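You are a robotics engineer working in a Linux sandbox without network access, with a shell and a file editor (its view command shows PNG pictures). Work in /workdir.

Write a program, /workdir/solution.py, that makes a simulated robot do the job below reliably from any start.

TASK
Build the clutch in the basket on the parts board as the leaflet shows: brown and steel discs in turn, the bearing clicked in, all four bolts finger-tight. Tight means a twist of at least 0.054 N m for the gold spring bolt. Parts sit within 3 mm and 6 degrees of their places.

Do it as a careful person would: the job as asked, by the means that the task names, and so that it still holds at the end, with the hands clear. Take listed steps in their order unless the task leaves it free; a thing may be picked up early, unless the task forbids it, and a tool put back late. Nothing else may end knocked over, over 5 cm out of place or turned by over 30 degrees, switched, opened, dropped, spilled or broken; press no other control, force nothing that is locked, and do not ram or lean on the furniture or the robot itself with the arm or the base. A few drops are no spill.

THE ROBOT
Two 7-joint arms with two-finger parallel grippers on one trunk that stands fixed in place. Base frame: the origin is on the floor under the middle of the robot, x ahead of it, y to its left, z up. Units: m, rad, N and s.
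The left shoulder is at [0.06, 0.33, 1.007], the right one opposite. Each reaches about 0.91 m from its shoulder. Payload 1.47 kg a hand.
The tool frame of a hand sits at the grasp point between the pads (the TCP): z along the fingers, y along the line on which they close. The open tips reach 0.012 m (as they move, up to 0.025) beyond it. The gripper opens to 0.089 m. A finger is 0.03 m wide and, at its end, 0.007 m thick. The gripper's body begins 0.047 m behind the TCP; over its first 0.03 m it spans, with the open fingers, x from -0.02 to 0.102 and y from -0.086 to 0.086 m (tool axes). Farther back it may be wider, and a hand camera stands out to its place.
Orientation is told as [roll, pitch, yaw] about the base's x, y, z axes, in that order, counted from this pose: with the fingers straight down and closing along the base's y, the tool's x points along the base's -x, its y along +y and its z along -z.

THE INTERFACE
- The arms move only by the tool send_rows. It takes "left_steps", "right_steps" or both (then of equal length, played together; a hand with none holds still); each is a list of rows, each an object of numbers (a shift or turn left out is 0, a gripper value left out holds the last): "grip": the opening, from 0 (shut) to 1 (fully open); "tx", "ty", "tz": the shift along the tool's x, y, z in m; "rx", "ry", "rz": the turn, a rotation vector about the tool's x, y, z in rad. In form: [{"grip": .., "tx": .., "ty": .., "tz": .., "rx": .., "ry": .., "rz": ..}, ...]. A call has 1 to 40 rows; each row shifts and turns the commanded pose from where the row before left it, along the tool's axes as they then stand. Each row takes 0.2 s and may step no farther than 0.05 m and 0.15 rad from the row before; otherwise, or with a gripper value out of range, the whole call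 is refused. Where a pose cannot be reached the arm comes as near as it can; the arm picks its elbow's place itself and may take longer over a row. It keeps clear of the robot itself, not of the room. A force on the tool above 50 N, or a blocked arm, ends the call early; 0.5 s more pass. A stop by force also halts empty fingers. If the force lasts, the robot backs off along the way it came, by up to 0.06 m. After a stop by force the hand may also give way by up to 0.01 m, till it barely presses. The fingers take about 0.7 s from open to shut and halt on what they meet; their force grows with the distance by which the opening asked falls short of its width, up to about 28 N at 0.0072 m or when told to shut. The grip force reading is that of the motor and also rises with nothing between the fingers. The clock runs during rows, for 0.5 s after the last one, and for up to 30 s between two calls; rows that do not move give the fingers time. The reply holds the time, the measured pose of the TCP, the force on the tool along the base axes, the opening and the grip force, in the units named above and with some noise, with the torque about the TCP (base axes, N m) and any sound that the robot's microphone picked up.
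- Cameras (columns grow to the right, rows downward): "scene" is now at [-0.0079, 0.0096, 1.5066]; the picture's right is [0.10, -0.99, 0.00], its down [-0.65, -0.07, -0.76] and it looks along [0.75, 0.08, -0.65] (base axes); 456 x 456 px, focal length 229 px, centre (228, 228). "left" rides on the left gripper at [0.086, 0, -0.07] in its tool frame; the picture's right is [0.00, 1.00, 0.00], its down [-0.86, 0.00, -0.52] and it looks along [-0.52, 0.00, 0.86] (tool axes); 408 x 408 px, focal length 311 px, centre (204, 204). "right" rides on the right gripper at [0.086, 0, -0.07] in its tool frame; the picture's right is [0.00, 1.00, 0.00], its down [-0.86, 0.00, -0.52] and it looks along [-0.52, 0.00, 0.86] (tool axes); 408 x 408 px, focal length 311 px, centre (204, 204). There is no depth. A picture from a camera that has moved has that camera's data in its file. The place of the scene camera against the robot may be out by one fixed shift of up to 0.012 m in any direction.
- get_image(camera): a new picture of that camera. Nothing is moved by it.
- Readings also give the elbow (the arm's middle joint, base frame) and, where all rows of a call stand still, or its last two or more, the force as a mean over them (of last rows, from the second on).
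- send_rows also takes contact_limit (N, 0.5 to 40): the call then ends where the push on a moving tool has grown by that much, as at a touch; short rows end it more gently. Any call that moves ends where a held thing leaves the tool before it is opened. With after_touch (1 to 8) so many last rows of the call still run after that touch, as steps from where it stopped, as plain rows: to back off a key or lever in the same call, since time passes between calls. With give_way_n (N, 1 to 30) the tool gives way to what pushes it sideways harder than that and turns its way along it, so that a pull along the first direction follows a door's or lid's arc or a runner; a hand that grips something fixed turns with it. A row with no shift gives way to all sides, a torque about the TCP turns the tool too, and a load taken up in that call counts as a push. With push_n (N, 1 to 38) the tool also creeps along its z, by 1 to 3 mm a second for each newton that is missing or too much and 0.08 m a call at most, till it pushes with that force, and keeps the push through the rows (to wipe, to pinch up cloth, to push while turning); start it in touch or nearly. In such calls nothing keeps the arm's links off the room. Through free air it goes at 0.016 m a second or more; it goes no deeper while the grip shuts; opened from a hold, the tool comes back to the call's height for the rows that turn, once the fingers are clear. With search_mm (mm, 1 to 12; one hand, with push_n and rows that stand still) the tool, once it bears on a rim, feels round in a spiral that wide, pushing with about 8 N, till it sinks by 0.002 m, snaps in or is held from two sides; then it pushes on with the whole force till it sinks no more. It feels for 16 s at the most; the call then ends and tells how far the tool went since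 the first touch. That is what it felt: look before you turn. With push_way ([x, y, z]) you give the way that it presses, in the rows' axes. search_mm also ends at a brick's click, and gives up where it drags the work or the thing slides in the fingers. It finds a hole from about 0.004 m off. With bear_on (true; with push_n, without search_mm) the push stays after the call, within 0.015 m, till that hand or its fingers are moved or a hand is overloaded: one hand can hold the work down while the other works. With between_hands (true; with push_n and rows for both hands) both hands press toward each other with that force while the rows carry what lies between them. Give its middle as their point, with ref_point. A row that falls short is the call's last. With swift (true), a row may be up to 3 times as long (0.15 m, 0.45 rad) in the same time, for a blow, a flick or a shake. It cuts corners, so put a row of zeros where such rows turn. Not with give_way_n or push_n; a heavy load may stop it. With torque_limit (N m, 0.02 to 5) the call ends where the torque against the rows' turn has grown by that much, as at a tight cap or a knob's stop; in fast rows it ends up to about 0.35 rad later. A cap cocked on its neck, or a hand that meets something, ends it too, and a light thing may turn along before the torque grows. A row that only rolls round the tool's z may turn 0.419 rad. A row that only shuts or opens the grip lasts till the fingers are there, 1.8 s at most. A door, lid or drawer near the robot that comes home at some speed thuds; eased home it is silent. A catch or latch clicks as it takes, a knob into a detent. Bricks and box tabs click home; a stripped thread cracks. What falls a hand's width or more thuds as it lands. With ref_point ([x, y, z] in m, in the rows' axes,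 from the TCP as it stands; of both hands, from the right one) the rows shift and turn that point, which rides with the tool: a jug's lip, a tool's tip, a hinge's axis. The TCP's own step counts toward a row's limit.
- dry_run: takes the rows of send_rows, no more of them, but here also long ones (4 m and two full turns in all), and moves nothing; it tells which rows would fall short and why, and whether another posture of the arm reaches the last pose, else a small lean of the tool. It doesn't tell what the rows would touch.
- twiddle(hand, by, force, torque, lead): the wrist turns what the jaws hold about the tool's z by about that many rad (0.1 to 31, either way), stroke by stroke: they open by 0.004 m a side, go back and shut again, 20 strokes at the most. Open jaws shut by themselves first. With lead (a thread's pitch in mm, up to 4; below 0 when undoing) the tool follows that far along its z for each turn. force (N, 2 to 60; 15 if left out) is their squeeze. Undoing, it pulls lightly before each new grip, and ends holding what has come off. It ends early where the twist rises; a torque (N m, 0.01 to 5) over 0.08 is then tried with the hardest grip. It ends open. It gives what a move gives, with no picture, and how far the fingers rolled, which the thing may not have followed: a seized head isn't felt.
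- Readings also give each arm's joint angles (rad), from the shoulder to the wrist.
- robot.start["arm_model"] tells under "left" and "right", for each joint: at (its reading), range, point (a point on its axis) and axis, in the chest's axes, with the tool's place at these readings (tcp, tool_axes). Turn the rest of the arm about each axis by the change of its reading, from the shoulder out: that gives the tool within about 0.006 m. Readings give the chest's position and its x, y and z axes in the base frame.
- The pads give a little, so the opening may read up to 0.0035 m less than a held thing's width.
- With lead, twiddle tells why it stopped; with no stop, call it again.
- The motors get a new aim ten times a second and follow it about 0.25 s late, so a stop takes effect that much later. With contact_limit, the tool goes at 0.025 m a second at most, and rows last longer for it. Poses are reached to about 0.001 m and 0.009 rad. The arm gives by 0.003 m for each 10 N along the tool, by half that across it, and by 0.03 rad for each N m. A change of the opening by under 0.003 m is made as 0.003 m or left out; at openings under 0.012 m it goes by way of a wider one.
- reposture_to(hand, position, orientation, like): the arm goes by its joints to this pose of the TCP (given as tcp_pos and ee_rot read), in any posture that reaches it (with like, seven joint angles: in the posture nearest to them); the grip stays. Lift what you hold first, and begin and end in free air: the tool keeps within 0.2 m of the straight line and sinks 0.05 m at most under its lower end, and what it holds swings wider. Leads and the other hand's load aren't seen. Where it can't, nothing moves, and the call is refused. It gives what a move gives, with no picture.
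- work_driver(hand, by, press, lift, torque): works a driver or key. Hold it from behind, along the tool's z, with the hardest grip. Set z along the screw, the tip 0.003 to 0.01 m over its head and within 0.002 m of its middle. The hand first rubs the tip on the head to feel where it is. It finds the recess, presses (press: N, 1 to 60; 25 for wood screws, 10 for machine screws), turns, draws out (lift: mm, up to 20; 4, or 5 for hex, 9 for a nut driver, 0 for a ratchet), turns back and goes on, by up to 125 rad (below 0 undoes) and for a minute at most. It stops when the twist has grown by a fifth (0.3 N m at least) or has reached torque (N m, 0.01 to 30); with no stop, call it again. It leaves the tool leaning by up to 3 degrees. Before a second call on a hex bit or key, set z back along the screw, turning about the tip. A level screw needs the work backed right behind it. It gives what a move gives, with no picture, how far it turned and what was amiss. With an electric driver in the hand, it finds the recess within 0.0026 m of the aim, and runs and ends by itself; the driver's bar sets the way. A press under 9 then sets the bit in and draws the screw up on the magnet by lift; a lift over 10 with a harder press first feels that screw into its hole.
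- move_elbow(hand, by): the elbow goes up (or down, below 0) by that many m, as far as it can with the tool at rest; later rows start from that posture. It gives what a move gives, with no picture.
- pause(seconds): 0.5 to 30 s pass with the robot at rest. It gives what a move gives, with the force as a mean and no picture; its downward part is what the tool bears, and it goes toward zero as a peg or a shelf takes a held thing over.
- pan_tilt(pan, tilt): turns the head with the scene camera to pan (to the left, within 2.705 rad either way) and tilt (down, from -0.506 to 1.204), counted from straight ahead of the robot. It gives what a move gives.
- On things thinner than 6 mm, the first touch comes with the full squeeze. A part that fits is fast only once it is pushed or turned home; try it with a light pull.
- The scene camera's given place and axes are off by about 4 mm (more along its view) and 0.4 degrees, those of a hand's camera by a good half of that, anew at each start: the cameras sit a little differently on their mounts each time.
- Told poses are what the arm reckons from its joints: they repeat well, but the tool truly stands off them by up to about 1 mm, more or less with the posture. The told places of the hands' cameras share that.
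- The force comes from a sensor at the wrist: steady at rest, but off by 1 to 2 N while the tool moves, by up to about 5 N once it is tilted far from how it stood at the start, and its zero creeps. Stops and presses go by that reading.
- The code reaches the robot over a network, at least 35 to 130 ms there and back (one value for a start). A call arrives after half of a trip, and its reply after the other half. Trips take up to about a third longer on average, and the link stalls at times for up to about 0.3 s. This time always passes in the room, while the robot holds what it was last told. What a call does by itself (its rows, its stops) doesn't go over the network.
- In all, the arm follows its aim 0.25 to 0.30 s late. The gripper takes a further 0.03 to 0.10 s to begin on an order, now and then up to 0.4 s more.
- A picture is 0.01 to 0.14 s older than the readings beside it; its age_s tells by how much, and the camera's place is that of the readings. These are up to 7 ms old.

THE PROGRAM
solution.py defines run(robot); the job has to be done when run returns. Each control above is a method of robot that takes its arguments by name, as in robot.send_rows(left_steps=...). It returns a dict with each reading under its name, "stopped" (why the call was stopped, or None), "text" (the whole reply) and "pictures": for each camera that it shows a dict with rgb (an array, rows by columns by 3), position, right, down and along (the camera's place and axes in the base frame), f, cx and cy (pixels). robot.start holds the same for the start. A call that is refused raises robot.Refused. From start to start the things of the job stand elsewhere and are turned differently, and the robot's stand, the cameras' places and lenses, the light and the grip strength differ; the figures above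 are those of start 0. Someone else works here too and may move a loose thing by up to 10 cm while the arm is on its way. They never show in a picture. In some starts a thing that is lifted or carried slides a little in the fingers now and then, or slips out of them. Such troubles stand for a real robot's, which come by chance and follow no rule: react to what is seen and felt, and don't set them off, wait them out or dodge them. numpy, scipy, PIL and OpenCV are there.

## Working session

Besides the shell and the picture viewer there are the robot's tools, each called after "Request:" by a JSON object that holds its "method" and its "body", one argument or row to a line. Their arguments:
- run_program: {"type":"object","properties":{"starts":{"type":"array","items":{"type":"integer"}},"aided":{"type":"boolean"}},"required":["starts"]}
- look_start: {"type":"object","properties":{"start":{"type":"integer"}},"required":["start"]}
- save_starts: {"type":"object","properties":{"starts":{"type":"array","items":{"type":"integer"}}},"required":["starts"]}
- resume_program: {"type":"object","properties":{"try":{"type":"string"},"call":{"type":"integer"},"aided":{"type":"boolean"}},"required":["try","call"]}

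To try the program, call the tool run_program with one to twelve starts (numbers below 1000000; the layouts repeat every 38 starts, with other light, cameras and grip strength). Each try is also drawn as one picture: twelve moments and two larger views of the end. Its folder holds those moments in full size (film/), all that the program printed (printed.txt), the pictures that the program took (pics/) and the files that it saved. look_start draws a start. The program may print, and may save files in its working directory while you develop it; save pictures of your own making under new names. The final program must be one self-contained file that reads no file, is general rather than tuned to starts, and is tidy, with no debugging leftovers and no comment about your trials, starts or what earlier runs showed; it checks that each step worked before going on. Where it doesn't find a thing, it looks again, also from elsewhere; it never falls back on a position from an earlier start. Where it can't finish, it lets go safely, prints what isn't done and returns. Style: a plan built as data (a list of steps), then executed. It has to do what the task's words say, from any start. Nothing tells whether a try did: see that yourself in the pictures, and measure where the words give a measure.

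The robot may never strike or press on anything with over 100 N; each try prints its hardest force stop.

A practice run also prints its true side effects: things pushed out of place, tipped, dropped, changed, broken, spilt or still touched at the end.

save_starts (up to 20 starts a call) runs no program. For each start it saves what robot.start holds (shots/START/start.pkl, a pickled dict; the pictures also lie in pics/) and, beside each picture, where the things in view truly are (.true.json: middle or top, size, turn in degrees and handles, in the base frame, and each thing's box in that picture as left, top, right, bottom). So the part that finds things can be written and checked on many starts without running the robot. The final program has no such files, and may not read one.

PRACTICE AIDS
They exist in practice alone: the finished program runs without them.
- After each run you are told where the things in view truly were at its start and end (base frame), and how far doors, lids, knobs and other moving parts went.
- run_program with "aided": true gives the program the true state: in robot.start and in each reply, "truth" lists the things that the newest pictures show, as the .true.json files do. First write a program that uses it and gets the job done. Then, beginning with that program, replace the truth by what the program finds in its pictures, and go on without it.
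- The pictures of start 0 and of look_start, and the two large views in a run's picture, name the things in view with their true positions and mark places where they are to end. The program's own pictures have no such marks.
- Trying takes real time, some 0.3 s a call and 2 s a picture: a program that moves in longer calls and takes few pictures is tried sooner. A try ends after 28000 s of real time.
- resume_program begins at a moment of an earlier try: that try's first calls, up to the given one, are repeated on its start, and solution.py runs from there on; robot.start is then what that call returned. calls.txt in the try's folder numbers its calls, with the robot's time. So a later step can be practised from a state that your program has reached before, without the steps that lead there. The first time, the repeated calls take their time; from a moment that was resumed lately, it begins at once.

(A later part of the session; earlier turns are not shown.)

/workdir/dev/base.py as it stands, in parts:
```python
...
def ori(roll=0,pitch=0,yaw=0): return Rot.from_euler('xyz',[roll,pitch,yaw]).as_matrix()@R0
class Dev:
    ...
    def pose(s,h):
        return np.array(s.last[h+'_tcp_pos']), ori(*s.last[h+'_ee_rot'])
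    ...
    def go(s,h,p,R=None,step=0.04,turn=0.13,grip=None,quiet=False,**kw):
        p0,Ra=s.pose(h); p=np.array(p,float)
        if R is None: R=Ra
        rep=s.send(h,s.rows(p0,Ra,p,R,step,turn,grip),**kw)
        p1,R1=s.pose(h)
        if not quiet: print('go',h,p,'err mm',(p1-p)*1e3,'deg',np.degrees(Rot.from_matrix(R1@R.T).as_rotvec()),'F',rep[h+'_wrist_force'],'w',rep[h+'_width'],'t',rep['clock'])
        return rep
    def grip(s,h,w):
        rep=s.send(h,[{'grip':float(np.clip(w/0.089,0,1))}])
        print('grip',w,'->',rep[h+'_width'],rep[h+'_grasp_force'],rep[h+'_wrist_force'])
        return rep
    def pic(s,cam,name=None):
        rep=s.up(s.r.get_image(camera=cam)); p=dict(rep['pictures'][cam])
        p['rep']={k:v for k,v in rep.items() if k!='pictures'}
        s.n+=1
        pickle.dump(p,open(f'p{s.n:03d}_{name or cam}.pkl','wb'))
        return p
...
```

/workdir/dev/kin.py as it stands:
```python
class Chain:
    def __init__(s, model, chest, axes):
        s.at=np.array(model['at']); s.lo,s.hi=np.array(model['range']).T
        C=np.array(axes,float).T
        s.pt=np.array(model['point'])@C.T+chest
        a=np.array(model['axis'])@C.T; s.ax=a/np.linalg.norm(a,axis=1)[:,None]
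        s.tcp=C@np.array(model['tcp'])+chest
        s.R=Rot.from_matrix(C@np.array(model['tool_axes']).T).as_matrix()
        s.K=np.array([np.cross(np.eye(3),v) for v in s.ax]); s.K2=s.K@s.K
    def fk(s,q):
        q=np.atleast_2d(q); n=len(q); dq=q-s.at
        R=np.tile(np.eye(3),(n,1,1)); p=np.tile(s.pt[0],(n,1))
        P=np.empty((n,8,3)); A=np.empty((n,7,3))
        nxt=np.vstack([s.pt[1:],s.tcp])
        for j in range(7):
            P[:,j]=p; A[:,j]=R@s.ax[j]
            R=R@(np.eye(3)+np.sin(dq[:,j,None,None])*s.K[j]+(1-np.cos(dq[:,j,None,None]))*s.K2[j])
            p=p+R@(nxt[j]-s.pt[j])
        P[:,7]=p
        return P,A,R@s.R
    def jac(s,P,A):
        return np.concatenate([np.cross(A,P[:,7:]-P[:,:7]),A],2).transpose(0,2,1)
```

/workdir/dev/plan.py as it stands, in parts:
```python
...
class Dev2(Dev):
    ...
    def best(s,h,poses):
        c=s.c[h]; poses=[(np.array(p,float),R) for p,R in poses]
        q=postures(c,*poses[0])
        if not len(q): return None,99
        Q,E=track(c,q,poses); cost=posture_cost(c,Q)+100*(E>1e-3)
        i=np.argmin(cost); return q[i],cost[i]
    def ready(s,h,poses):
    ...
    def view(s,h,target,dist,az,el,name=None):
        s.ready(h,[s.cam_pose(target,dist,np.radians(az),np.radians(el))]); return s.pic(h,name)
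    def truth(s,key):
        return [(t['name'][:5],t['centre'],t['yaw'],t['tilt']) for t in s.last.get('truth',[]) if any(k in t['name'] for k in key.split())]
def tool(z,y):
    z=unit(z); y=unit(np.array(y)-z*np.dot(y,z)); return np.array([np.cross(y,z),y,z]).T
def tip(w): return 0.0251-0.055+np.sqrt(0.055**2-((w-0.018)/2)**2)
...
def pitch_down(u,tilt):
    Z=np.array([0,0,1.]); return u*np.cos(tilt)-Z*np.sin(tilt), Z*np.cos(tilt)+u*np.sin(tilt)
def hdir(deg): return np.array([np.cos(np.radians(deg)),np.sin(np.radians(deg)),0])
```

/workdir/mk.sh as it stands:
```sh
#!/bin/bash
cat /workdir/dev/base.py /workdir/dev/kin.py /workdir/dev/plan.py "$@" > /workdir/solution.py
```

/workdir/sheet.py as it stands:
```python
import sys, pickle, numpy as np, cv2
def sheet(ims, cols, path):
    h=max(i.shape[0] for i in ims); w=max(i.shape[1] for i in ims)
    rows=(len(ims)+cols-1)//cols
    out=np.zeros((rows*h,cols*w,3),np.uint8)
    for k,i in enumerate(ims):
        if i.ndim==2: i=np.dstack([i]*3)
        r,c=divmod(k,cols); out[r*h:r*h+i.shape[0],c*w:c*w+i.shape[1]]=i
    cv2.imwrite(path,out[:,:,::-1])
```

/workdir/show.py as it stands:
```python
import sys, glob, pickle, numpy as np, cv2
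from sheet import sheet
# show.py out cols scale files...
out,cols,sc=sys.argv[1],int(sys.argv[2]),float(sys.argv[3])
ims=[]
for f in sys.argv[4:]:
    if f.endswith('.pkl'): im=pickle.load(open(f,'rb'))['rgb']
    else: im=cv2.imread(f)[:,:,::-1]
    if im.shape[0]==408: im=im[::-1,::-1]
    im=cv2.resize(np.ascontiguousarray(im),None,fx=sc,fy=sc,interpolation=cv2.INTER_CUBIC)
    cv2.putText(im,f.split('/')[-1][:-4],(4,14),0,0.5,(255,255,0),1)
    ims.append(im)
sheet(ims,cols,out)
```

View /workdir/v/b.png

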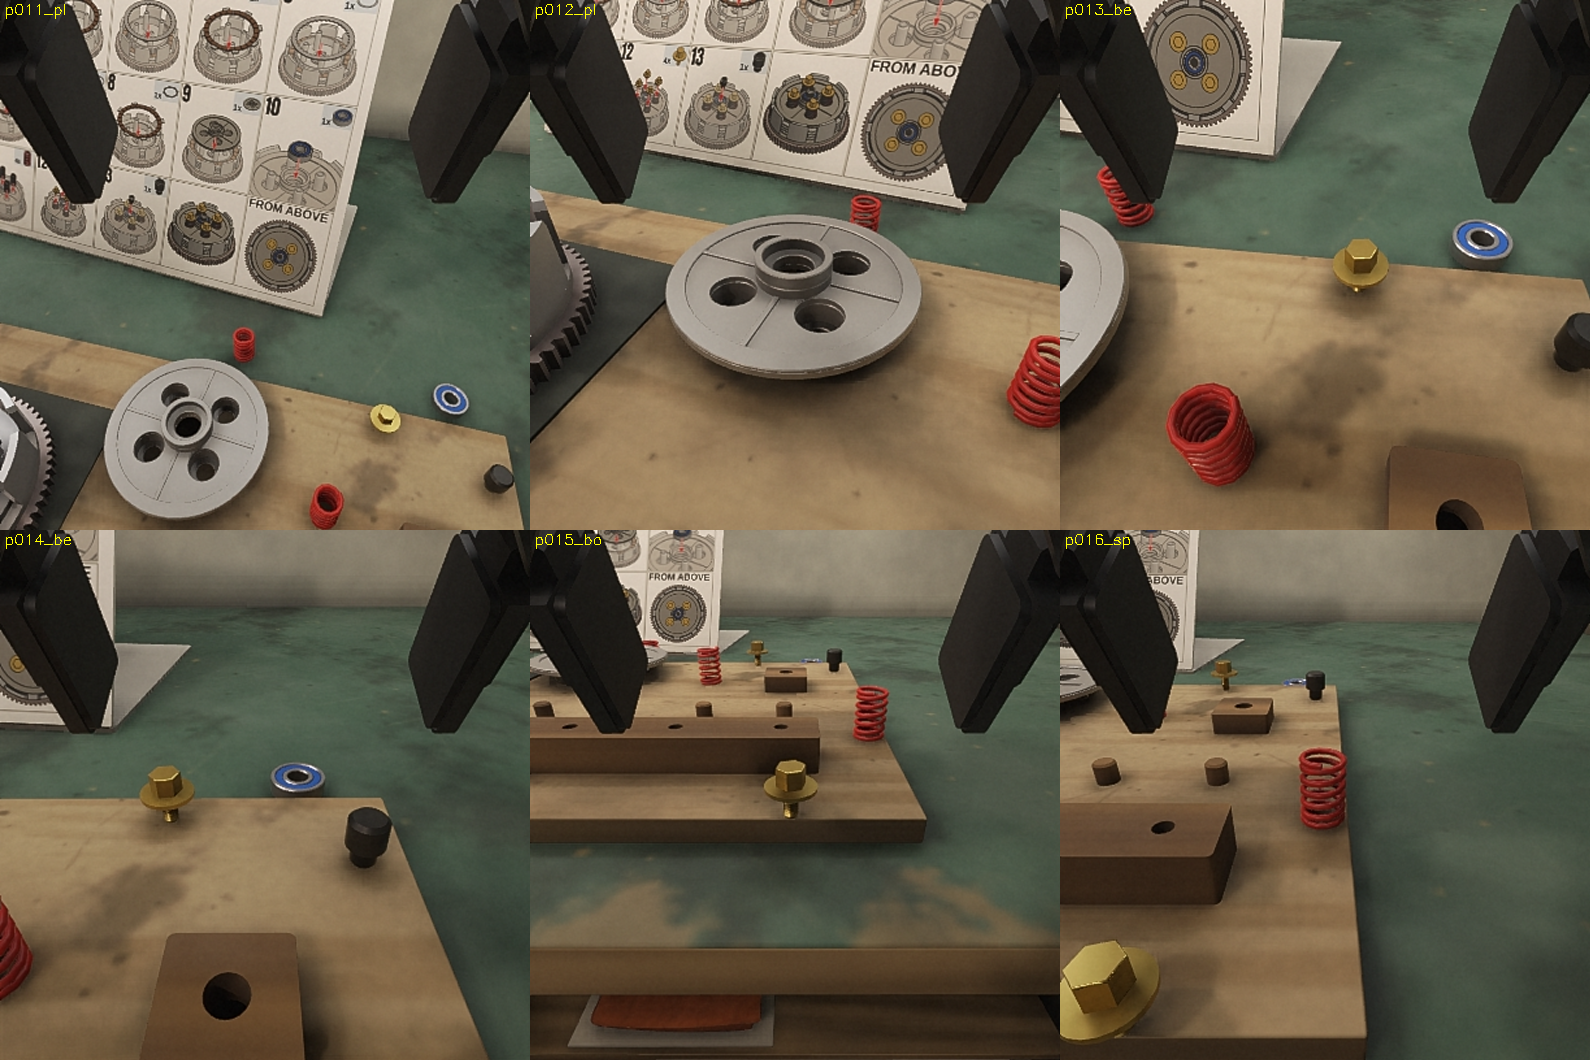

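```bash
cd /workdir && cat > dev/e8.py <<'EOF'
def disc(d,B,slot,tl=25,az=-22.5,err=(0,0)):
    brown=slot<4
    C=B+[-0.118+0.036*slot,0.208,0.810 if brown else 0.805]
    zt=np.array([0,0,-1.])
    over=0.0065
    off=0.054-over+tip(0.003)
    pg=C-zt*off
    if brown: az=0
    u=hdir(az); zp,n=pitch_down(u,np.radians(tl))
    far=B+[err[0],err[1],0]+(u*0.0565+[0,0,0.8005] if brown else u*0.054+[0,0,0.778+0.0046*(slot-4)])
    Cp=far-zp*(0.0565 if brown else 0.054)
    pp=Cp-zp*off
    up=pg+[0,0,0.135]
    opts=[]
    for sg in(1,-1):
        Rg=tool(zt,[sg,0,0]); Rp=tool(zp,sg*n)
        seq=[(pg+[0,0,0.05],Rg),(pg,Rg),(up,Rg),(pp+[0,0,0.12],Rp),(pp,Rp)]
        opts.append((d.best('left',seq)[1],sg,Rg,Rp,seq))
    print([o[:2] for o in opts])
    _,sg,Rg,Rp,seq=min(opts,key=lambda o:o[0])
    d.grip('left',0.016)
    d.ready('left',seq)
    d.go('left',pg,Rg,step=0.01,quiet=1); d.grip('left',0)
    d.go('left',up,Rg,step=0.03,quiet=1); d.go('left',pp+[0,0,0.12],Rp,quiet=1)
    d.go('left',pp+[0,0,0.015],Rp,step=0.03,quiet=1)
    d.go('left',pp-[0,0,0.004],Rp,step=0.002,contact_limit=1.5)
    d.pic('right','h')
    d.grip('left',0.009)
    rep=d.go('left',d.pose('left')[0]-zp*0.02,Rp,step=0.003,quiet=1); d.pic('right','d'); d.up(d.r.pause(seconds=.5))
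    T=[t for t in d.truth('disc') if abs(t[1][1]-B[1])<0.1]
    print('RES',slot,T)
    d.go('left',d.pose('left')[0]+[0,0,0.12],Rp,quiet=1)
    if not brown: return
    d.grip('left',0.055)
    Ra=ori(yaw=np.pi/2*sg); Rb=ori(yaw=np.pi/2*sg+np.radians(22.5)*sg)
    at=lambda z:B+[0,0,z+tip(0.074)]
    d.ready('left',[(at(0.92),Ra),(at(0.8),Ra),(at(0.8),Rb)])
    d.go('left',at(0.83),Ra,quiet=1)
    d.go('left',at(0.797),Ra,step=0.01,quiet=1)
    d.grip('left',0.068); d.grip('left',0.089)
    d.pic('left','in')
    d.go('left',at(0.800),Ra,step=0.003); d.go('left',at(0.800),Rb,turn=0.06)
    d.pic('left','in'); d.up(d.r.pause(seconds=.5))
    print('HELD',[t for t in d.truth('disc') if abs(t[1][1]-B[1])<0.1])
    d.go('left',at(0.785),Rb,step=0.002,contact_limit=2)
    d.go('left',d.pose('left')[0]+[0,0,0.003],Rb)
    d.grip('left',0.068)
    d.go('left',at(0.92),Rb,quiet=1); d.pic('right','d'); d.up(d.r.pause(seconds=.5))
    print('RES2',slot,[t for t in d.truth('disc') if abs(t[1][1]-B[1])<0.1])
def run(robot):
    d=Dev2(robot)
    B=np.array([0.525,0.04,0])
    d.view('right',B+[0,0,0.80],0.26,110,30,'b')
    for slot in [0,4,1]:
        disc(d,B,slot)
EOF
./mk.sh dev/e8.py
```

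```text
(no output)
```

Request:
{"method": "run_program", "body": {
  "starts": [2],
  "aided": true
}}

```text
start 2: the program ran to its end; ended at 119 s after 78 calls; force stops 0; side effects: none; picture: runs/012_start2/film.png
truly, at the start (base frame, m): brown friction disc middle [0.407, 0.248, 0.81], turned -90.0 degrees; steel clutch disc middle [0.551, 0.248, 0.805], turned -90.0 degrees; brown friction disc middle [0.443, 0.248, 0.81], turned -90.0 degrees; steel clutch disc middle [0.587, 0.248, 0.805], turned -90.0 degrees; brown friction disc middle [0.479, 0.248, 0.81], turned -90.0 degrees; steel clutch disc middle [0.623, 0.248, 0.805], turned -90.0 degrees; brown friction disc middle [0.515, 0.248, 0.81], turned -90.0 degrees; four-cup pressure plate middle [0.585, -0.14, 0.765], turned -90.0 degrees; red clutch spring middle [0.385, -0.159, 0.766], turned -63.0 degrees; red clutch spring middle [0.67, -0.098, 0.754], turned -12.0 degrees; red clutch spring middle [0.464, -0.182, 0.766], turned -179.0 degrees; red clutch spring middle [0.564, -0.33, 0.754], turned 23.0 degrees; black lifter pin middle [0.481, -0.309, 0.761], turned 10.0 degrees; gold spring bolt middle [0.395, 0.034, 0.763], turned 127.0 degrees; gold spring bolt middle [0.72, -0.24, 0.751], turned 67.0 degrees; gold spring bolt middle [0.517, -0.061, 0.763], turned -166.0 degrees
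truly, at the end (base frame, m): brown friction disc middle [0.526, 0.04, 0.775], turned -135.0 degrees; steel clutch disc middle [0.524, 0.04, 0.778], turned -121.0 degrees; brown friction disc middle [0.525, 0.04, 0.78], turned -135.0 degrees; steel clutch disc middle [0.587, 0.248, 0.805], turned -90.0 degrees; brown friction disc middle [0.479, 0.248, 0.81], turned -90.0 degrees; steel clutch disc middle [0.623, 0.248, 0.805], turned -90.0 degrees; brown friction disc middle [0.515, 0.248, 0.81], turned -90.0 degrees; four-cup pressure plate middle [0.585, -0.14, 0.765], turned -90.0 degrees; red clutch spring middle [0.385, -0.159, 0.766], turned -63.0 degrees; red clutch spring middle [0.464, -0.182, 0.766], turned -179.0 degrees; gold spring bolt middle [0.395, 0.034, 0.763], turned 127.0 degrees; gold spring bolt middle [0.517, -0.061, 0.763], turned -166.0 degrees; clutch basket with hub middle [0.525, 0.04, 0.782], turned -90.0 degrees; clutch parts board middle [0.515, 0.01, 0.758], turned -90.0 degrees; clutch leaflet middle [0.832, 0.045, 0.873], turned -98.0 degrees
ready left [ 1.0374  0.212  -0.9242  1.9966  0.1978  1.0248 -1.5504] cost 1.06 direct 2.09
  repost [-0.0584 -0.011   0.0642 -0.0016 -0.0178 -0.0018  0.0114] None 4.7s [ 0.5    -0.4    -0.2862]
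grip 0 -> 0.0015 23.7 [0.0, -0.1, 0.1]
STOP stopped in row 4 (left hand): the force on the tool changed by as much as was asked; the commanded pose now lies on the row's line, as far along as the tool got
go left [0.4693 0.0631 0.8273] err mm [ 0.2849  0.7345 16.9137] deg [-0.3334 -0.2048 -0.1768] F [-0.8, 2.1, -0.4] w 0.0015 t 67.9
grip 0.009 -> 0.008 0.7 [-0.8, 2.1, -0.2]
RES 4 [('brown', [0.526, 0.04, 0.775], -135.0, 180), ('steel', [0.524, 0.04, 0.778], -121.0, 180)]
[(np.float64(0.9764880465548202), 1), (np.float64(0.24436797509358987), -1)]
grip 0.016 -> 0.016 0.1 [-0.8, 2.0, -0.1]
ready left [ 1.2115 -0.3775 -0.9351  2.365  -0.3519  1.0359 -1.0741] cost 0.24 direct 100.33
  repost [-0.0525  0.0195  0.0451  0.003   0.0309 -0.0099 -0.0309] None 3.5s [-0.3     0.3     0.3138]
grip 0 -> 0.0028 25.1 [-0.1, -0.1, 0.1]
go left [0.465  0.04   0.8508] err mm [ 0.0387  0.6    -0.3429] deg [ 0.0008 -0.3172  0.2981] F [-1.1, 2.9, -0.2] w 0.0032 t 90.8
grip 0.009 -> 0.008 0.0 [-1.3, 2.8, -0.8]
RES 1 [('brown', [0.526, 0.04, 0.775], -135.0, 180), ('steel', [0.524, 0.04, 0.778], -121.0, 180), ('brown', [0.531, 0.041, 0.8], -113.0, 180)]
grip 0.055 -> 0.0552 0.1 [-1.5, 2.9, -0.9]
ready left [ 0.5808  0.2835 -0.0259  1.7672  0.0081  1.0909  2.123 ] cost 0.12 direct 116.22
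  repost [ 0.0232  0.0045 -0.0261 -0.0062  0.0089  0.0031 -0.001 ] None 2.9s [ 0.5    -0.5    -0.0392]
grip 0.068 -> 0.068 0.1 [0.1, -0.1, -0.1]
grip 0.089 -> 0.09 0.0 [0.1, -0.1, -0.2]
go left [0.525  0.04   0.8174] err mm [-0.1    -0.8     0.1608] deg [-0.1717 -0.1149  0.2177] F [-0.1, -0.1, -0.2] w 0.09 t 107.5
go left [0.525  0.04   0.8174] err mm [-0.1    -0.1     0.2608] deg [-0.1237  0.2996 -0.144 ] F [-0.1, 0.0, -0.3] w 0.09 t 109.6
HELD [('brown', [0.526, 0.04, 0.775], -135.0, 180), ('steel', [0.524, 0.04, 0.778], -121.0, 180), ('brown', [0.525, 0.04, 0.812], -137.0, 180)]
go left [0.525  0.04   0.8024] err mm [ 0.3    -0.2     0.6608] deg [ 0.3269 -0.2591  0.0853] F [1.1, -0.4, 0.4] w 0.09 t 113.2
go left [0.5253 0.0398 0.8061] err mm [-0.5 -0.4 -1.2] deg [-0.1979  0.2692 -0.4304] F [0.0, 0.1, -0.1] w 0.09 t 114.2
grip 0.068 -> 0.0685 0.4 [-0.5, 0.3, 3.7]
RES2 1 [('brown', [0.526, 0.04, 0.775], -135.0, 180), ('steel', [0.524, 0.04, 0.778], -121.0, 180), ('brown', [0.525, 0.04, 0.78], -135.0, 180)]
```

```bash
cd /workdir && head -24 runs/012_start2/printed.txt && python show.py v/a.png 4 1.1 runs/012_start2/p00[2-9]* runs/012_start2/p01[0-3]*
```

```text
ready right [0.1608 0.4002 0.1627 1.7461 0.5043 1.0778 1.2732] cost 0.12 direct 118.57
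  repost [ 0.0412 -0.0022 -0.0477 -0.0011  0.0207  0.0062 -0.0152] None 5.0s [ 0.102  -0.0308 -0.1575]
[(np.float64(0.9130401912964394), 1), (np.float64(0.24440119499322271), -1)]
grip 0.016 -> 0.0155 0.0 [-0.1, 0.1, 0.0]
ready left [ 1.1437 -0.5193 -0.8361  2.4704 -0.4311  1.0781 -0.9784] cost 0.24 direct 0.83
go left [0.407  0.248  0.9321] err mm [ 0.1    -0.3     0.8138] deg [-0.1146  0.1719  0.0115] F [0.1, 0.1, 0.1] w 0.0155 t 10.4
grip 0 -> 0.0028 24.7 [0.1, -0.1, 0.1]
go left [0.465  0.04   0.8508] err mm [ 0.6387 -0.1     0.5571] deg [ 0.1142 -0.2028 -0.2177] F [-1.5, 2.7, 0.0] w 0.0032 t 22.6
grip 0.009 -> 0.008 0.1 [-1.3, 2.8, -0.7]
RES 0 [('brown', [0.532, 0.04, 0.8], -112.0, 180)]
grip 0.055 -> 0.0545 0.2 [-1.4, 2.8, -0.7]
ready left [ 0.5808  0.2835 -0.0259  1.7672  0.0081  1.0909  2.123 ] cost 0.12 direct 10.77
  repost [-0.0088  0.0005  0.0069 -0.0012  0.0019  0.0001 -0.001 ] None 3.1s [0.3    0.1    0.0608]
grip 0.068 -> 0.0676 0.0 [-0.1, -0.1, 0.0]
grip 0.089 -> 0.0896 0.0 [0.0, 0.0, -0.1]
go left [0.525  0.04   0.8174] err mm [ 0.6     0.5    -0.2392] deg [-0.2868  0.3435  0.1021] F [0.0, 0.0, -0.2] w 0.0896 t 40.0
go left [0.525  0.04   0.8174] err mm [-0.5     0.1    -0.1392] deg [ 0.1588 -0.0658 -0.0289] F [-0.1, -0.2, -0.1] w 0.0896 t 42.1
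HELD [('brown', [0.524, 0.04, 0.812], -135.0, 180)]
go left [0.525  0.04   0.8024] err mm [ 0.7    -0.7    -0.0392] deg [ 0.1589 -0.0657  0.0857] F [-0.1, -0.1, -0.1] w 0.0896 t 45.8
go left [0.5257 0.0393 0.8054] err mm [-0.1 -0.4  0.4] deg [-0.2249 -0.0923 -0.3724] F [0.0, -0.1, 0.0] w 0.0896 t 46.7
grip 0.068 -> 0.0687 1.7 [-1.8, 0.6, 4.8]
RES2 0 [('brown', [0.526, 0.04, 0.775], -135.0, 180)]
[(np.float64(1.6463450357790301), 1), (np.float64(1.0633297507667823), -1)]
grip 0.016 -> 0.0155 0.2 [0.1, -0.1, 0.1]
```

View /workdir/v/a.png

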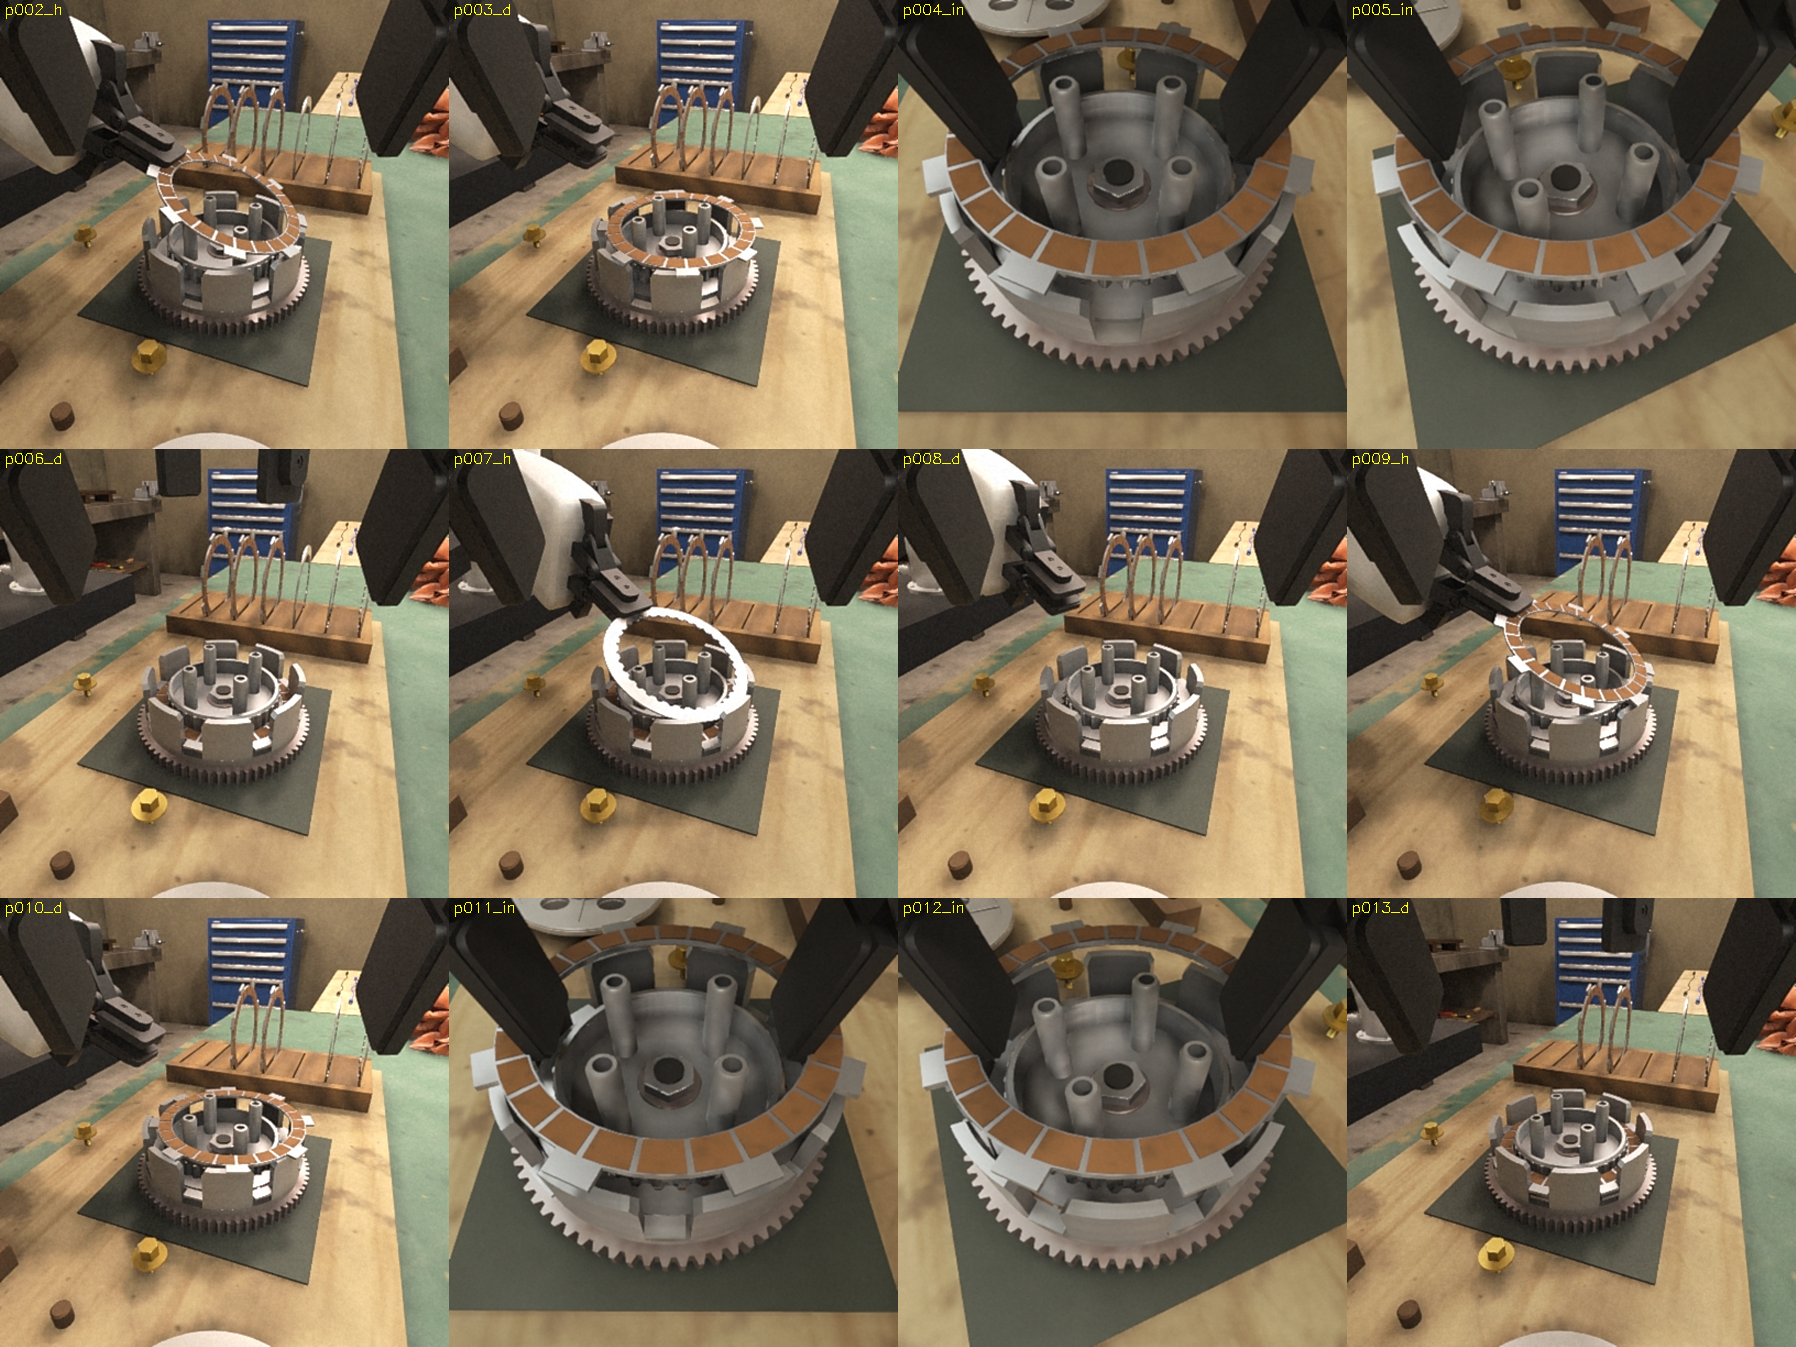

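```bash
cd /workdir && python - <<'EOF'
s=open('dev/e8.py').read()
s=s.replace("Cp=far-zp*(0.0565 if brown else 0.054)","Cp=far-zp*(0.0565 if brown else 0.054)-u*(0.005 if brown else 0.001)")
s=s.replace("d.go('left',pp-[0,0,0.004],Rp,step=0.002,contact_limit=1.5)\n    d.pic('right','h')","d.go('left',pp+[0,0,0.001],Rp,step=0.004,quiet=1)")
s=s.replace("d.grip('left',0.068); d.grip('left',0.089)\n    d.pic('left','in')","d.grip('left',0.080)")
s=s.replace("for slot in [0,4,1]:","for slot in [0,4,1,5,2,6,3]:")
s=s.replace("d.go('left',at(0.785),Rb,step=0.002,contact_limit=2)\n    d.go('left',d.pose('left')[0]+[0,0,0.003],Rb)","d.go('left',at(0.7915),Rb,step=0.003,contact_limit=3)")
s=s.replace("print('RES',slot,T)","print('RES',slot,sorted(T,key=lambda t:t[1][2])[-1:])")
s=s.replace("print('HELD',[t for t in d.truth('disc') if abs(t[1][1]-B[1])<0.1])","print('HELD',sorted([t for t in d.truth('disc') if abs(t[1][1]-B[1])<0.1],key=lambda t:t[1][2])[-1:])")
s=s.replace("print('RES2',slot,[t for t in d.truth('disc') if abs(t[1][1]-B[1])<0.1])","print('RES2',slot,sorted([t for t in d.truth('disc') if abs(t[1][1]-B[1])<0.1],key=lambda t:t[1][2])[-1:])")
s+="    print('\\n'*40)\n"
open('dev/e8.py','w').write(s)
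EOF
./mk.sh dev/e8.py
```

```text
(no output)
```

Request:
{"method": "run_program", "body": {
  "starts": [2],
  "aided": true
}}

```text
start 2: the program ran to its end; ended at 246 s after 149 calls; force stops 1, the hardest at 50 N; side effects: none; picture: runs/013_start2/film.png
truly, at the start (base frame, m): brown friction disc middle [0.407, 0.248, 0.81], turned -90.0 degrees; steel clutch disc middle [0.551, 0.248, 0.805], turned -90.0 degrees; brown friction disc middle [0.443, 0.248, 0.81], turned -90.0 degrees; steel clutch disc middle [0.587, 0.248, 0.805], turned -90.0 degrees; brown friction disc middle [0.479, 0.248, 0.81], turned -90.0 degrees; steel clutch disc middle [0.623, 0.248, 0.805], turned -90.0 degrees; brown friction disc middle [0.515, 0.248, 0.81], turned -90.0 degrees; four-cup pressure plate middle [0.585, -0.14, 0.765], turned -90.0 degrees; red clutch spring middle [0.385, -0.159, 0.766], turned -63.0 degrees; red clutch spring middle [0.67, -0.098, 0.754], turned -12.0 degrees; red clutch spring middle [0.464, -0.182, 0.766], turned -179.0 degrees; red clutch spring middle [0.564, -0.33, 0.754], turned 23.0 degrees; black lifter pin middle [0.481, -0.309, 0.761], turned 10.0 degrees; gold spring bolt middle [0.395, 0.034, 0.763], turned 127.0 degrees; gold spring bolt middle [0.72, -0.24, 0.751], turned 67.0 degrees; gold spring bolt middle [0.517, -0.061, 0.763], turned -166.0 degrees
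truly, at the end (base frame, m): brown friction disc middle [0.509, 0.04, 0.8], turned -108.0 degrees; steel clutch disc middle [0.516, 0.04, 0.801], turned -131.0 degrees; brown friction disc middle [0.512, 0.043, 0.804], turned -124.0 degrees; steel clutch disc middle [0.514, 0.046, 0.806], turned -141.0 degrees; brown friction disc middle [0.516, 0.048, 0.808], turned -140.0 degrees; steel clutch disc middle [0.523, 0.041, 0.809], turned -138.0 degrees; brown friction disc middle [0.514, 0.045, 0.813], turned -134.0 degrees; four-cup pressure plate middle [0.585, -0.14, 0.765], turned -90.0 degrees; red clutch spring middle [0.385, -0.159, 0.766], turned -63.0 degrees; red clutch spring middle [0.464, -0.182, 0.766], turned -179.0 degrees; gold spring bolt middle [0.395, 0.034, 0.763], turned 127.0 degrees; gold spring bolt middle [0.517, -0.061, 0.763], turned -166.0 degrees; clutch basket with hub middle [0.523, 0.038, 0.782], turned -93.0 degrees; clutch parts board middle [0.515, 0.01, 0.758], turned -90.0 degrees; clutch leaflet middle [0.832, 0.045, 0.873], turned -98.0 degrees
e tool changed by as much as was asked; the commanded pose now lies on the row's line, as far along as the tool got
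go left [0.525  0.04   0.8089] err mm [-0.1    -1.4     3.3608] deg [-0.4144  0.0479 -0.0858] F [1.5, -1.8, -0.7] w 0.0797 t 174.7
grip 0.068 -> 0.0687 0.1 [0.8, -0.7, 3.8]
RES2 2 [('brown', [0.521, 0.041, 0.925], -132.0, 173)]
[(np.float64(1.3272591289727869), 1), (np.float64(1.0705248195963641), -1)]
grip 0.016 -> 0.0164 0.1 [-0.2, -0.1, 0.0]
ready left [ 2.3129 -0.929  -1.7114  1.6201 -0.9293  1.4288 -0.8735] cost 1.07 direct 1.76
go left [0.623  0.248  0.9271] err mm [ 0.5     0.1    -0.5862] deg [0.2292 0.     0.0117] F [-0.2, -0.3, -0.1] w 0.0164 t 186.1
grip 0 -> 0.0015 24.3 [0.0, 0.1, 0.2]
grip 0.009 -> 0.008 0.4 [-0.9, 2.1, -0.2]
RES 6 [('steel', [0.532, 0.038, 0.808], -121.0, 173)]
[(np.float64(0.9162569504862818), 1), (np.float64(0.2408013670918083), -1)]
grip 0.016 -> 0.016 0.0 [-0.9, 2.1, 0.0]
ready left [ 1.1083  0.0223 -0.9349  2.1299  0.0214  0.9985 -1.4089] cost 0.24 direct 0.78
go left [0.515  0.248  0.9321] err mm [-0.3     1.4     0.7138] deg [-0.1148  0.1144  0.1834] F [-0.2, 0.1, 0.1] w 0.016 t 207.4
grip 0 -> 0.0028 24.9 [-0.2, 0.0, 0.2]
grip 0.009 -> 0.008 0.0 [-1.6, 2.8, -0.6]
RES 3 [('brown', [0.523, 0.04, 0.812], -112.0, 173)]
grip 0.055 -> 0.0552 0.0 [-1.6, 2.9, -0.6]
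ready left [ 0.5808  0.2835 -0.0259  1.7672  0.0081  1.0909  2.123 ] cost 0.12 direct 0.70
go left [0.525  0.04   0.9374] err mm [0.2    0.8    0.3608] deg [-0.114  -0.2867  0.2178] F [-0.1, -0.1, -0.1] w 0.0552 t 231.1
STOP stopped in row 4 (left hand): the force on the tool passed its limit at 50 N (the readings are from after the stop); the commanded pose is now the measured one
grip 0.08 -> 0.0804 0.0 [0.1, 0.0, -0.1]
go left [0.525  0.04   0.8174] err mm [ 2.4    -0.7     7.2608] deg [-0.4011 -0.2864 -0.0107] F [-1.0, 0.1, 11.8] w 0.076 t 237.4
go left [0.525  0.04   0.8174] err mm [2.5    0.4    3.8608] deg [-0.1544 -0.6797  0.4861] F [1.7, -0.2, 16.4] w 0.0836 t 240.0
HELD [('brown', [0.52, 0.042, 0.812], -133.0, 173)]
STOP stopped in row 3 (left hand): the force on the tool changed by as much as was asked; the commanded pose now lies on the row's line, as far along as the tool got
go left [0.525  0.04   0.8089] err mm [ 2.5     0.     14.0608] deg [ 0.1564 -0.3737  0.4287] F [1.1, 0.2, 3.6] w 0.0808 t 242.6
grip 0.068 -> 0.0685 2.0 [3.1, -1.1, 7.6]
RES2 3 [('brown', [0.514, 0.045, 0.813], -134.0, 173)]
```

```bash
cd /workdir && grep -E "RES|HELD|STOP|grip 0.08|grip 0.068" runs/013_start2/printed.txt; tail -3 runs/013_start2/calls.txt
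```

```text
RES 0 [('brown', [0.516, 0.042, 0.8], -104.0, 179)]
grip 0.08 -> 0.0797 0.0 [0.0, -0.1, 0.1]
HELD [('brown', [0.514, 0.042, 0.8], -104.0, 179)]
grip 0.068 -> 0.0687 2.5 [3.9, -1.6, 2.3]
RES2 0 [('brown', [0.509, 0.044, 0.8], -104.0, 173)]
RES 4 [('steel', [0.527, 0.038, 0.8], -121.0, 171)]
RES 1 [('brown', [0.517, 0.042, 0.804], -110.0, 171)]
grip 0.08 -> 0.0804 0.0 [0.0, 0.0, 0.0]
HELD [('brown', [0.512, 0.042, 0.804], -113.0, 171)]
STOP stopped in row 3 (left hand): the force on the tool changed by as much as was asked; the commanded pose now lies on the row's line, as far along as the tool got
grip 0.068 -> 0.0687 0.8 [0.8, -0.8, 2.8]
RES2 1 [('brown', [0.512, 0.042, 0.804], -113.0, 171)]
RES 5 [('steel', [0.527, 0.039, 0.804], -120.0, 171)]
RES 2 [('brown', [0.52, 0.04, 0.808], -111.0, 171)]
grip 0.08 -> 0.0797 0.0 [0.8, 0.0, -0.2]
HELD [('brown', [0.52, 0.045, 0.814], -132.0, 170)]
STOP stopped in row 3 (left hand): the force on the tool changed by as much as was asked; the commanded pose now lies on the row's line, as far along as the tool got
grip 0.068 -> 0.0687 0.1 [0.8, -0.7, 3.8]
RES2 2 [('brown', [0.521, 0.041, 0.925], -132.0, 173)]
RES 6 [('steel', [0.532, 0.038, 0.808], -121.0, 173)]
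RES 3 [('brown', [0.523, 0.04, 0.812], -112.0, 173)]
STOP stopped in row 4 (left hand): the force on the tool passed its limit at 50 N (the readings are from after the stop); the commanded pose is now the measured one
grip 0.08 -> 0.0804 0.0 [0.1, 0.0, -0.1]
HELD [('brown', [0.52, 0.042, 0.812], -133.0, 173)]
STOP stopped in row 3 (left hand): the force on the tool changed by as much as was asked; the commanded pose now lies on the row's line, as far along as the tool got
grip 0.068 -> 0.0685 2.0 [3.1, -1.1, 7.6]
RES2 3 [('brown', [0.514, 0.045, 0.813], -134.0, 173)]
147 245.0 s send_rows
148 245.2 s get_image
149 246.4 s pause
```

```bash
cd /workdir && python show.py v/a.png 2 2.2 runs/012_start2/p004* runs/012_start2/p003*  runs/013_start2/p002* runs/013_start2/p003*; ls runs/013_start2 | head -30
```

```text
calls.txt
film
film.png
p001_b.pkl
p002_d.pkl
p003_in.pkl
p004_d.pkl
p005_d.pkl
p006_d.pkl
p007_in.pkl
p008_d.pkl
p009_d.pkl
p010_d.pkl
p011_in.pkl
p012_d.pkl
p013_d.pkl
p014_d.pkl
p015_in.pkl
p016_d.pkl
pics
printed.txt
solution.py
```

View /workdir/v/a.png

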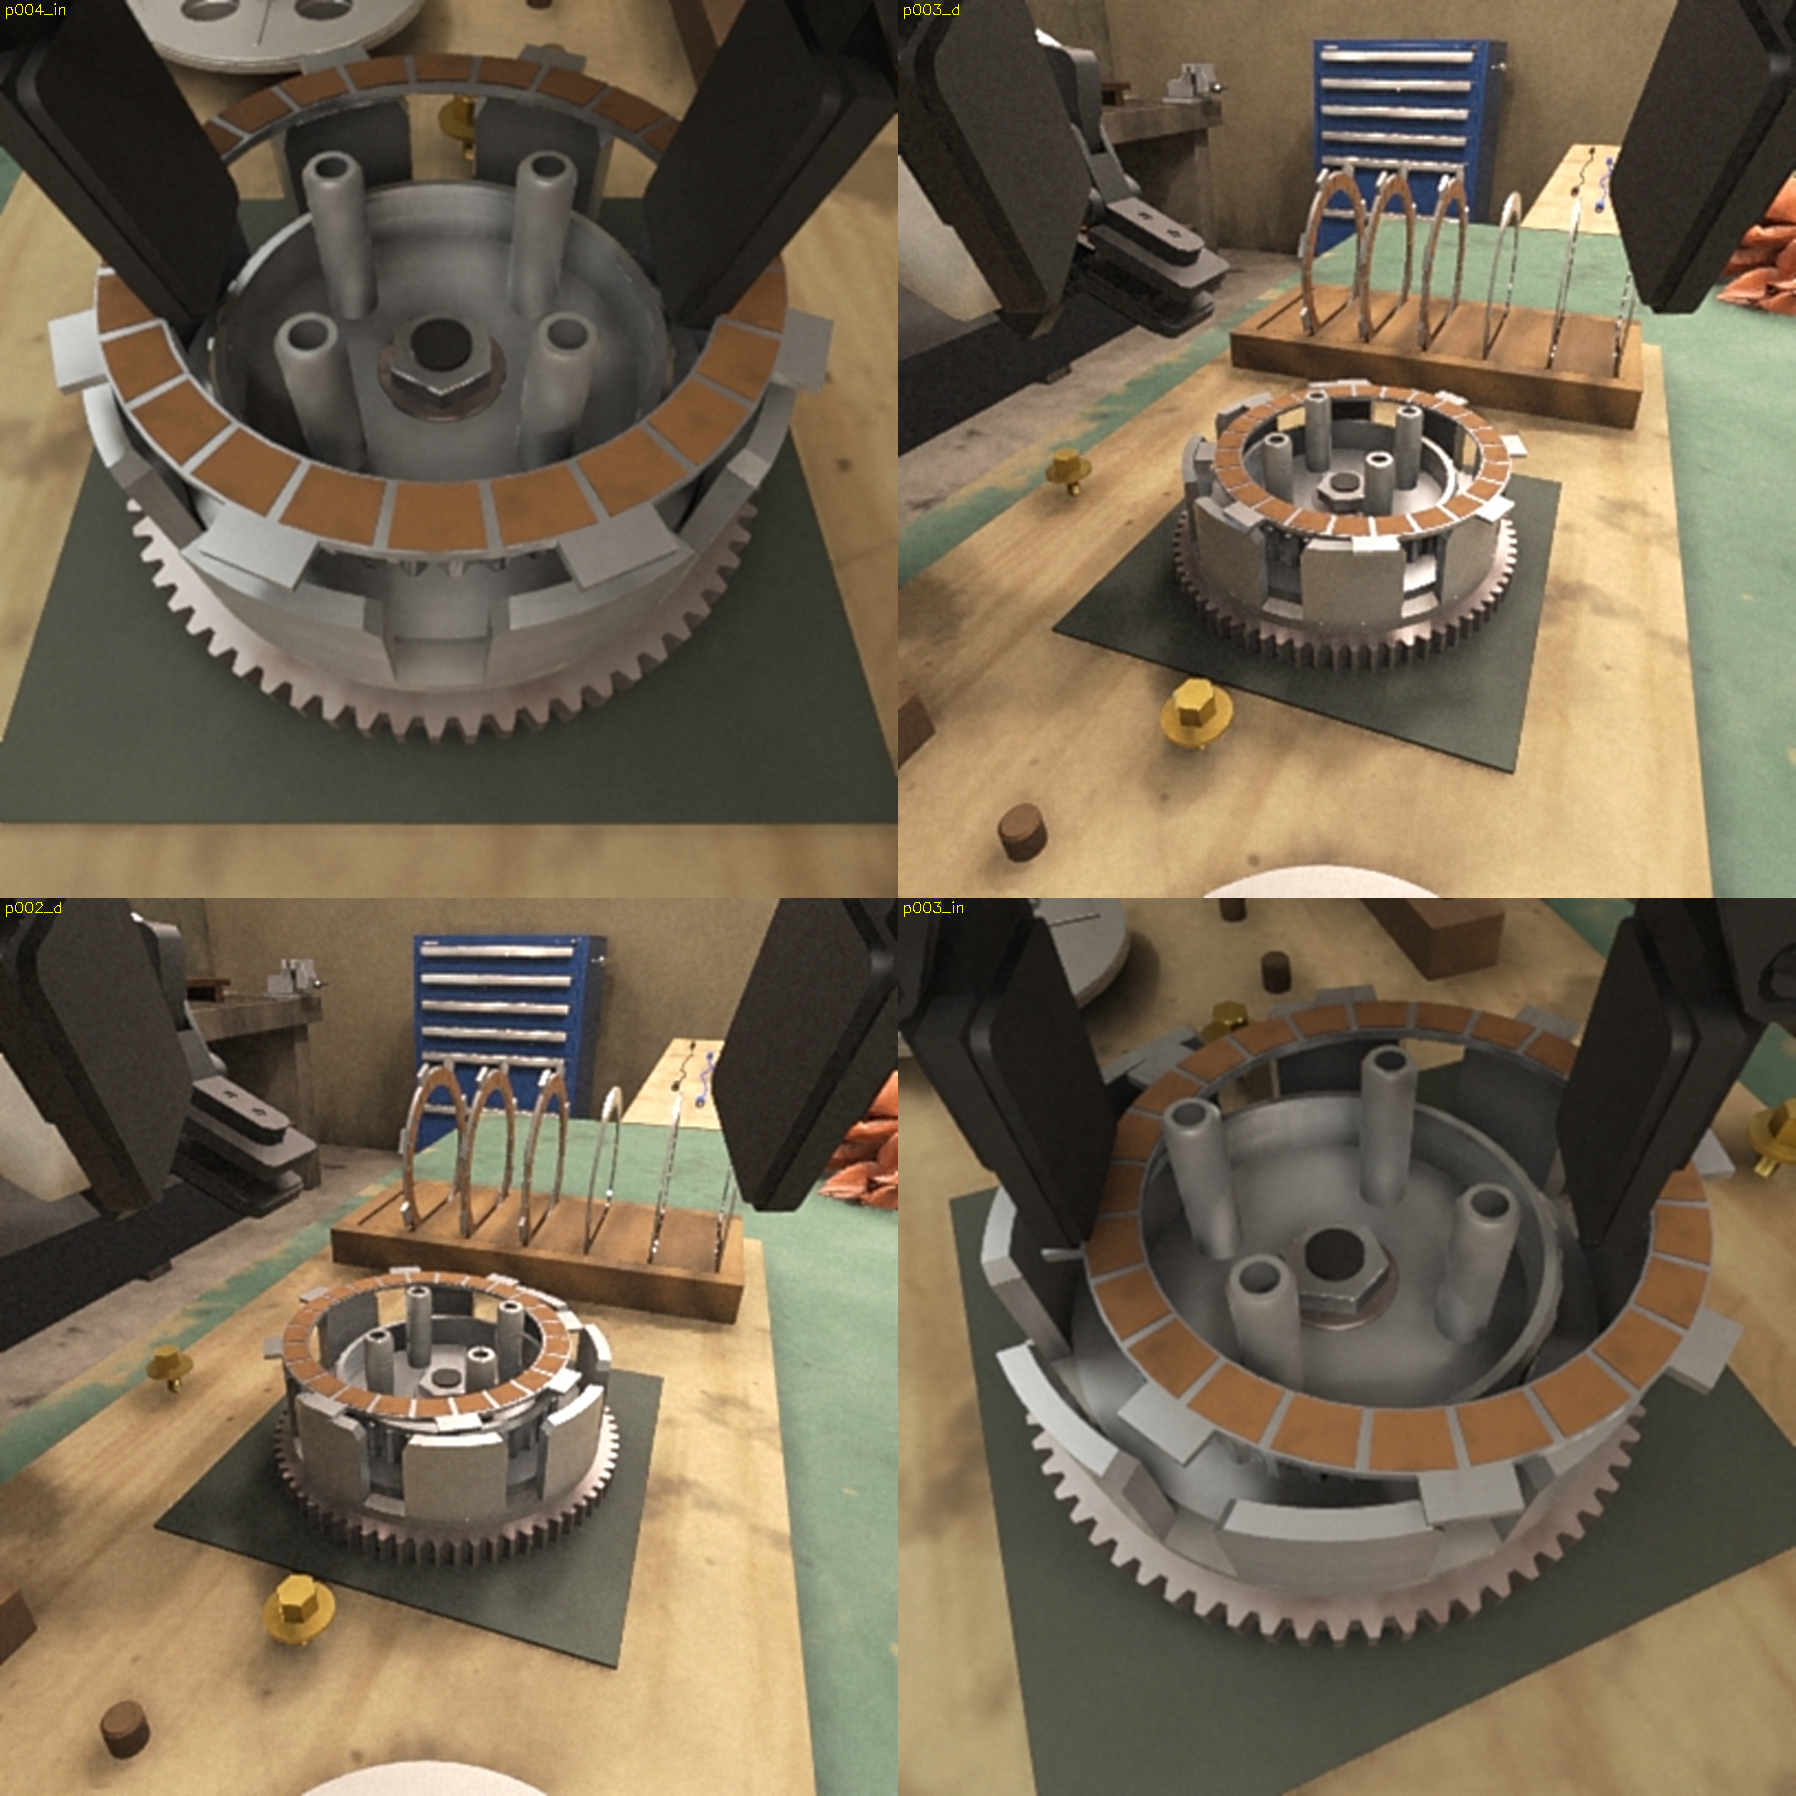

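```bash
cd /workdir && cat > dev/e8.py <<'EOF'
def top(d,B):
    d.up(d.r.pause(seconds=.5))
    return sorted([t for t in d.truth('disc') if abs(t[1][1]-B[1])<0.1],key=lambda t:t[1][2])[-1]
def disc(d,B,slot,tl=22,az=-22.5,shift=0.002):
    brown=slot<4
    C=B+[-0.118+0.036*slot,0.208,0.810 if brown else 0.805]
    zt=np.array([0,0,-1.])
    over=0.0065
    off=0.054-over+tip(0.003)
    pg=C-zt*off
    if brown: az=0
    u=hdir(az); zp,n=pitch_down(u,np.radians(tl))
    far=B+(u*0.0565+[0,0,0.8005-0.002] if brown else u*0.054+[0,0,0.779+0.0046*(slot-4)])
    Cp=far-zp*(0.0565 if brown else 0.054)-u*(shift if brown else 0.001)
    pp=Cp-zp*off
    up=pg+[0,0,0.135]
    sg=-1
    Rg=tool(zt,[sg,0,0]); Rp=tool(zp,sg*n)
    seq=[(pg+[0,0,0.05],Rg),(pg,Rg),(up,Rg),(pp+[0,0,0.12],Rp),(pp,Rp)]
    d.grip('left',0.016)
    d.ready('left',seq)
    d.go('left',pg,Rg,step=0.01,quiet=1); d.grip('left',0)
    d.go('left',up,Rg,step=0.03,quiet=1); d.go('left',pp+[0,0,0.12],Rp,quiet=1)
    d.go('left',pp+[0,0,0.015],Rp,step=0.03,quiet=1)
    d.go('left',pp,Rp,step=0.003,quiet=1)
    d.grip('left',0.009)
    rep=d.go('left',d.pose('left')[0]-zp*0.02,Rp,step=0.003,quiet=1); d.pic('right','d')
    T=top(d,B); print('RES',slot,T)
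    d.go('left',d.pose('left')[0]+[0,0,0.12],Rp,quiet=1)
    if not brown: return abs(T[3])>=179
    d.grip('left',0.056)
    y0=np.pi+np.radians((T[2]+22.5)%45-22.5 if 0 else 0); turn=np.radians(-(T[2]%45) if T[2]%45<22.5 else 45-T[2]%45)
    Ra=ori(yaw=y0); Rb=ori(yaw=y0+turn)
    c=np.array(T[1])*[1,1,0]
    at=lambda c,z:c+[0,0,z+tip(0.056)]
    d.ready('left',[(at(c,0.92),Ra),(at(c,0.8),Ra),(at(c,0.8),Rb)])
    d.go('left',at(c,0.83),Ra,quiet=1)
    d.go('left',at(c,0.792),Ra,step=0.01,quiet=1)
    d.grip('left',0.080)
    d.go('left',at(c,0.795),Ra,step=0.003); d.go('left',at(B,0.795),Rb,turn=0.06)
    d.pic('left','in'); print('HELD',top(d,B))
    d.go('left',at(B,0.7865),Rb,step=0.003,contact_limit=3)
    d.grip('left',0.056)
    d.go('left',at(B,0.92),Rb,quiet=1); d.pic('right','d')
    T=top(d,B); print('RES2',slot,T)
    return abs(T[3])>=179 and T[1][2]<0.795
def run(robot):
    d=Dev2(robot)
    B=np.array([0.525,0.04,0])
    d.view('right',B+[0,0,0.80],0.26,110,30,'b')
    for slot in [0,4,1,5,2,6,3]:
        if not disc(d,B,slot): break
    print(' '*3000)
EOF
./mk.sh dev/e8.py
```

```text
(no output)
```

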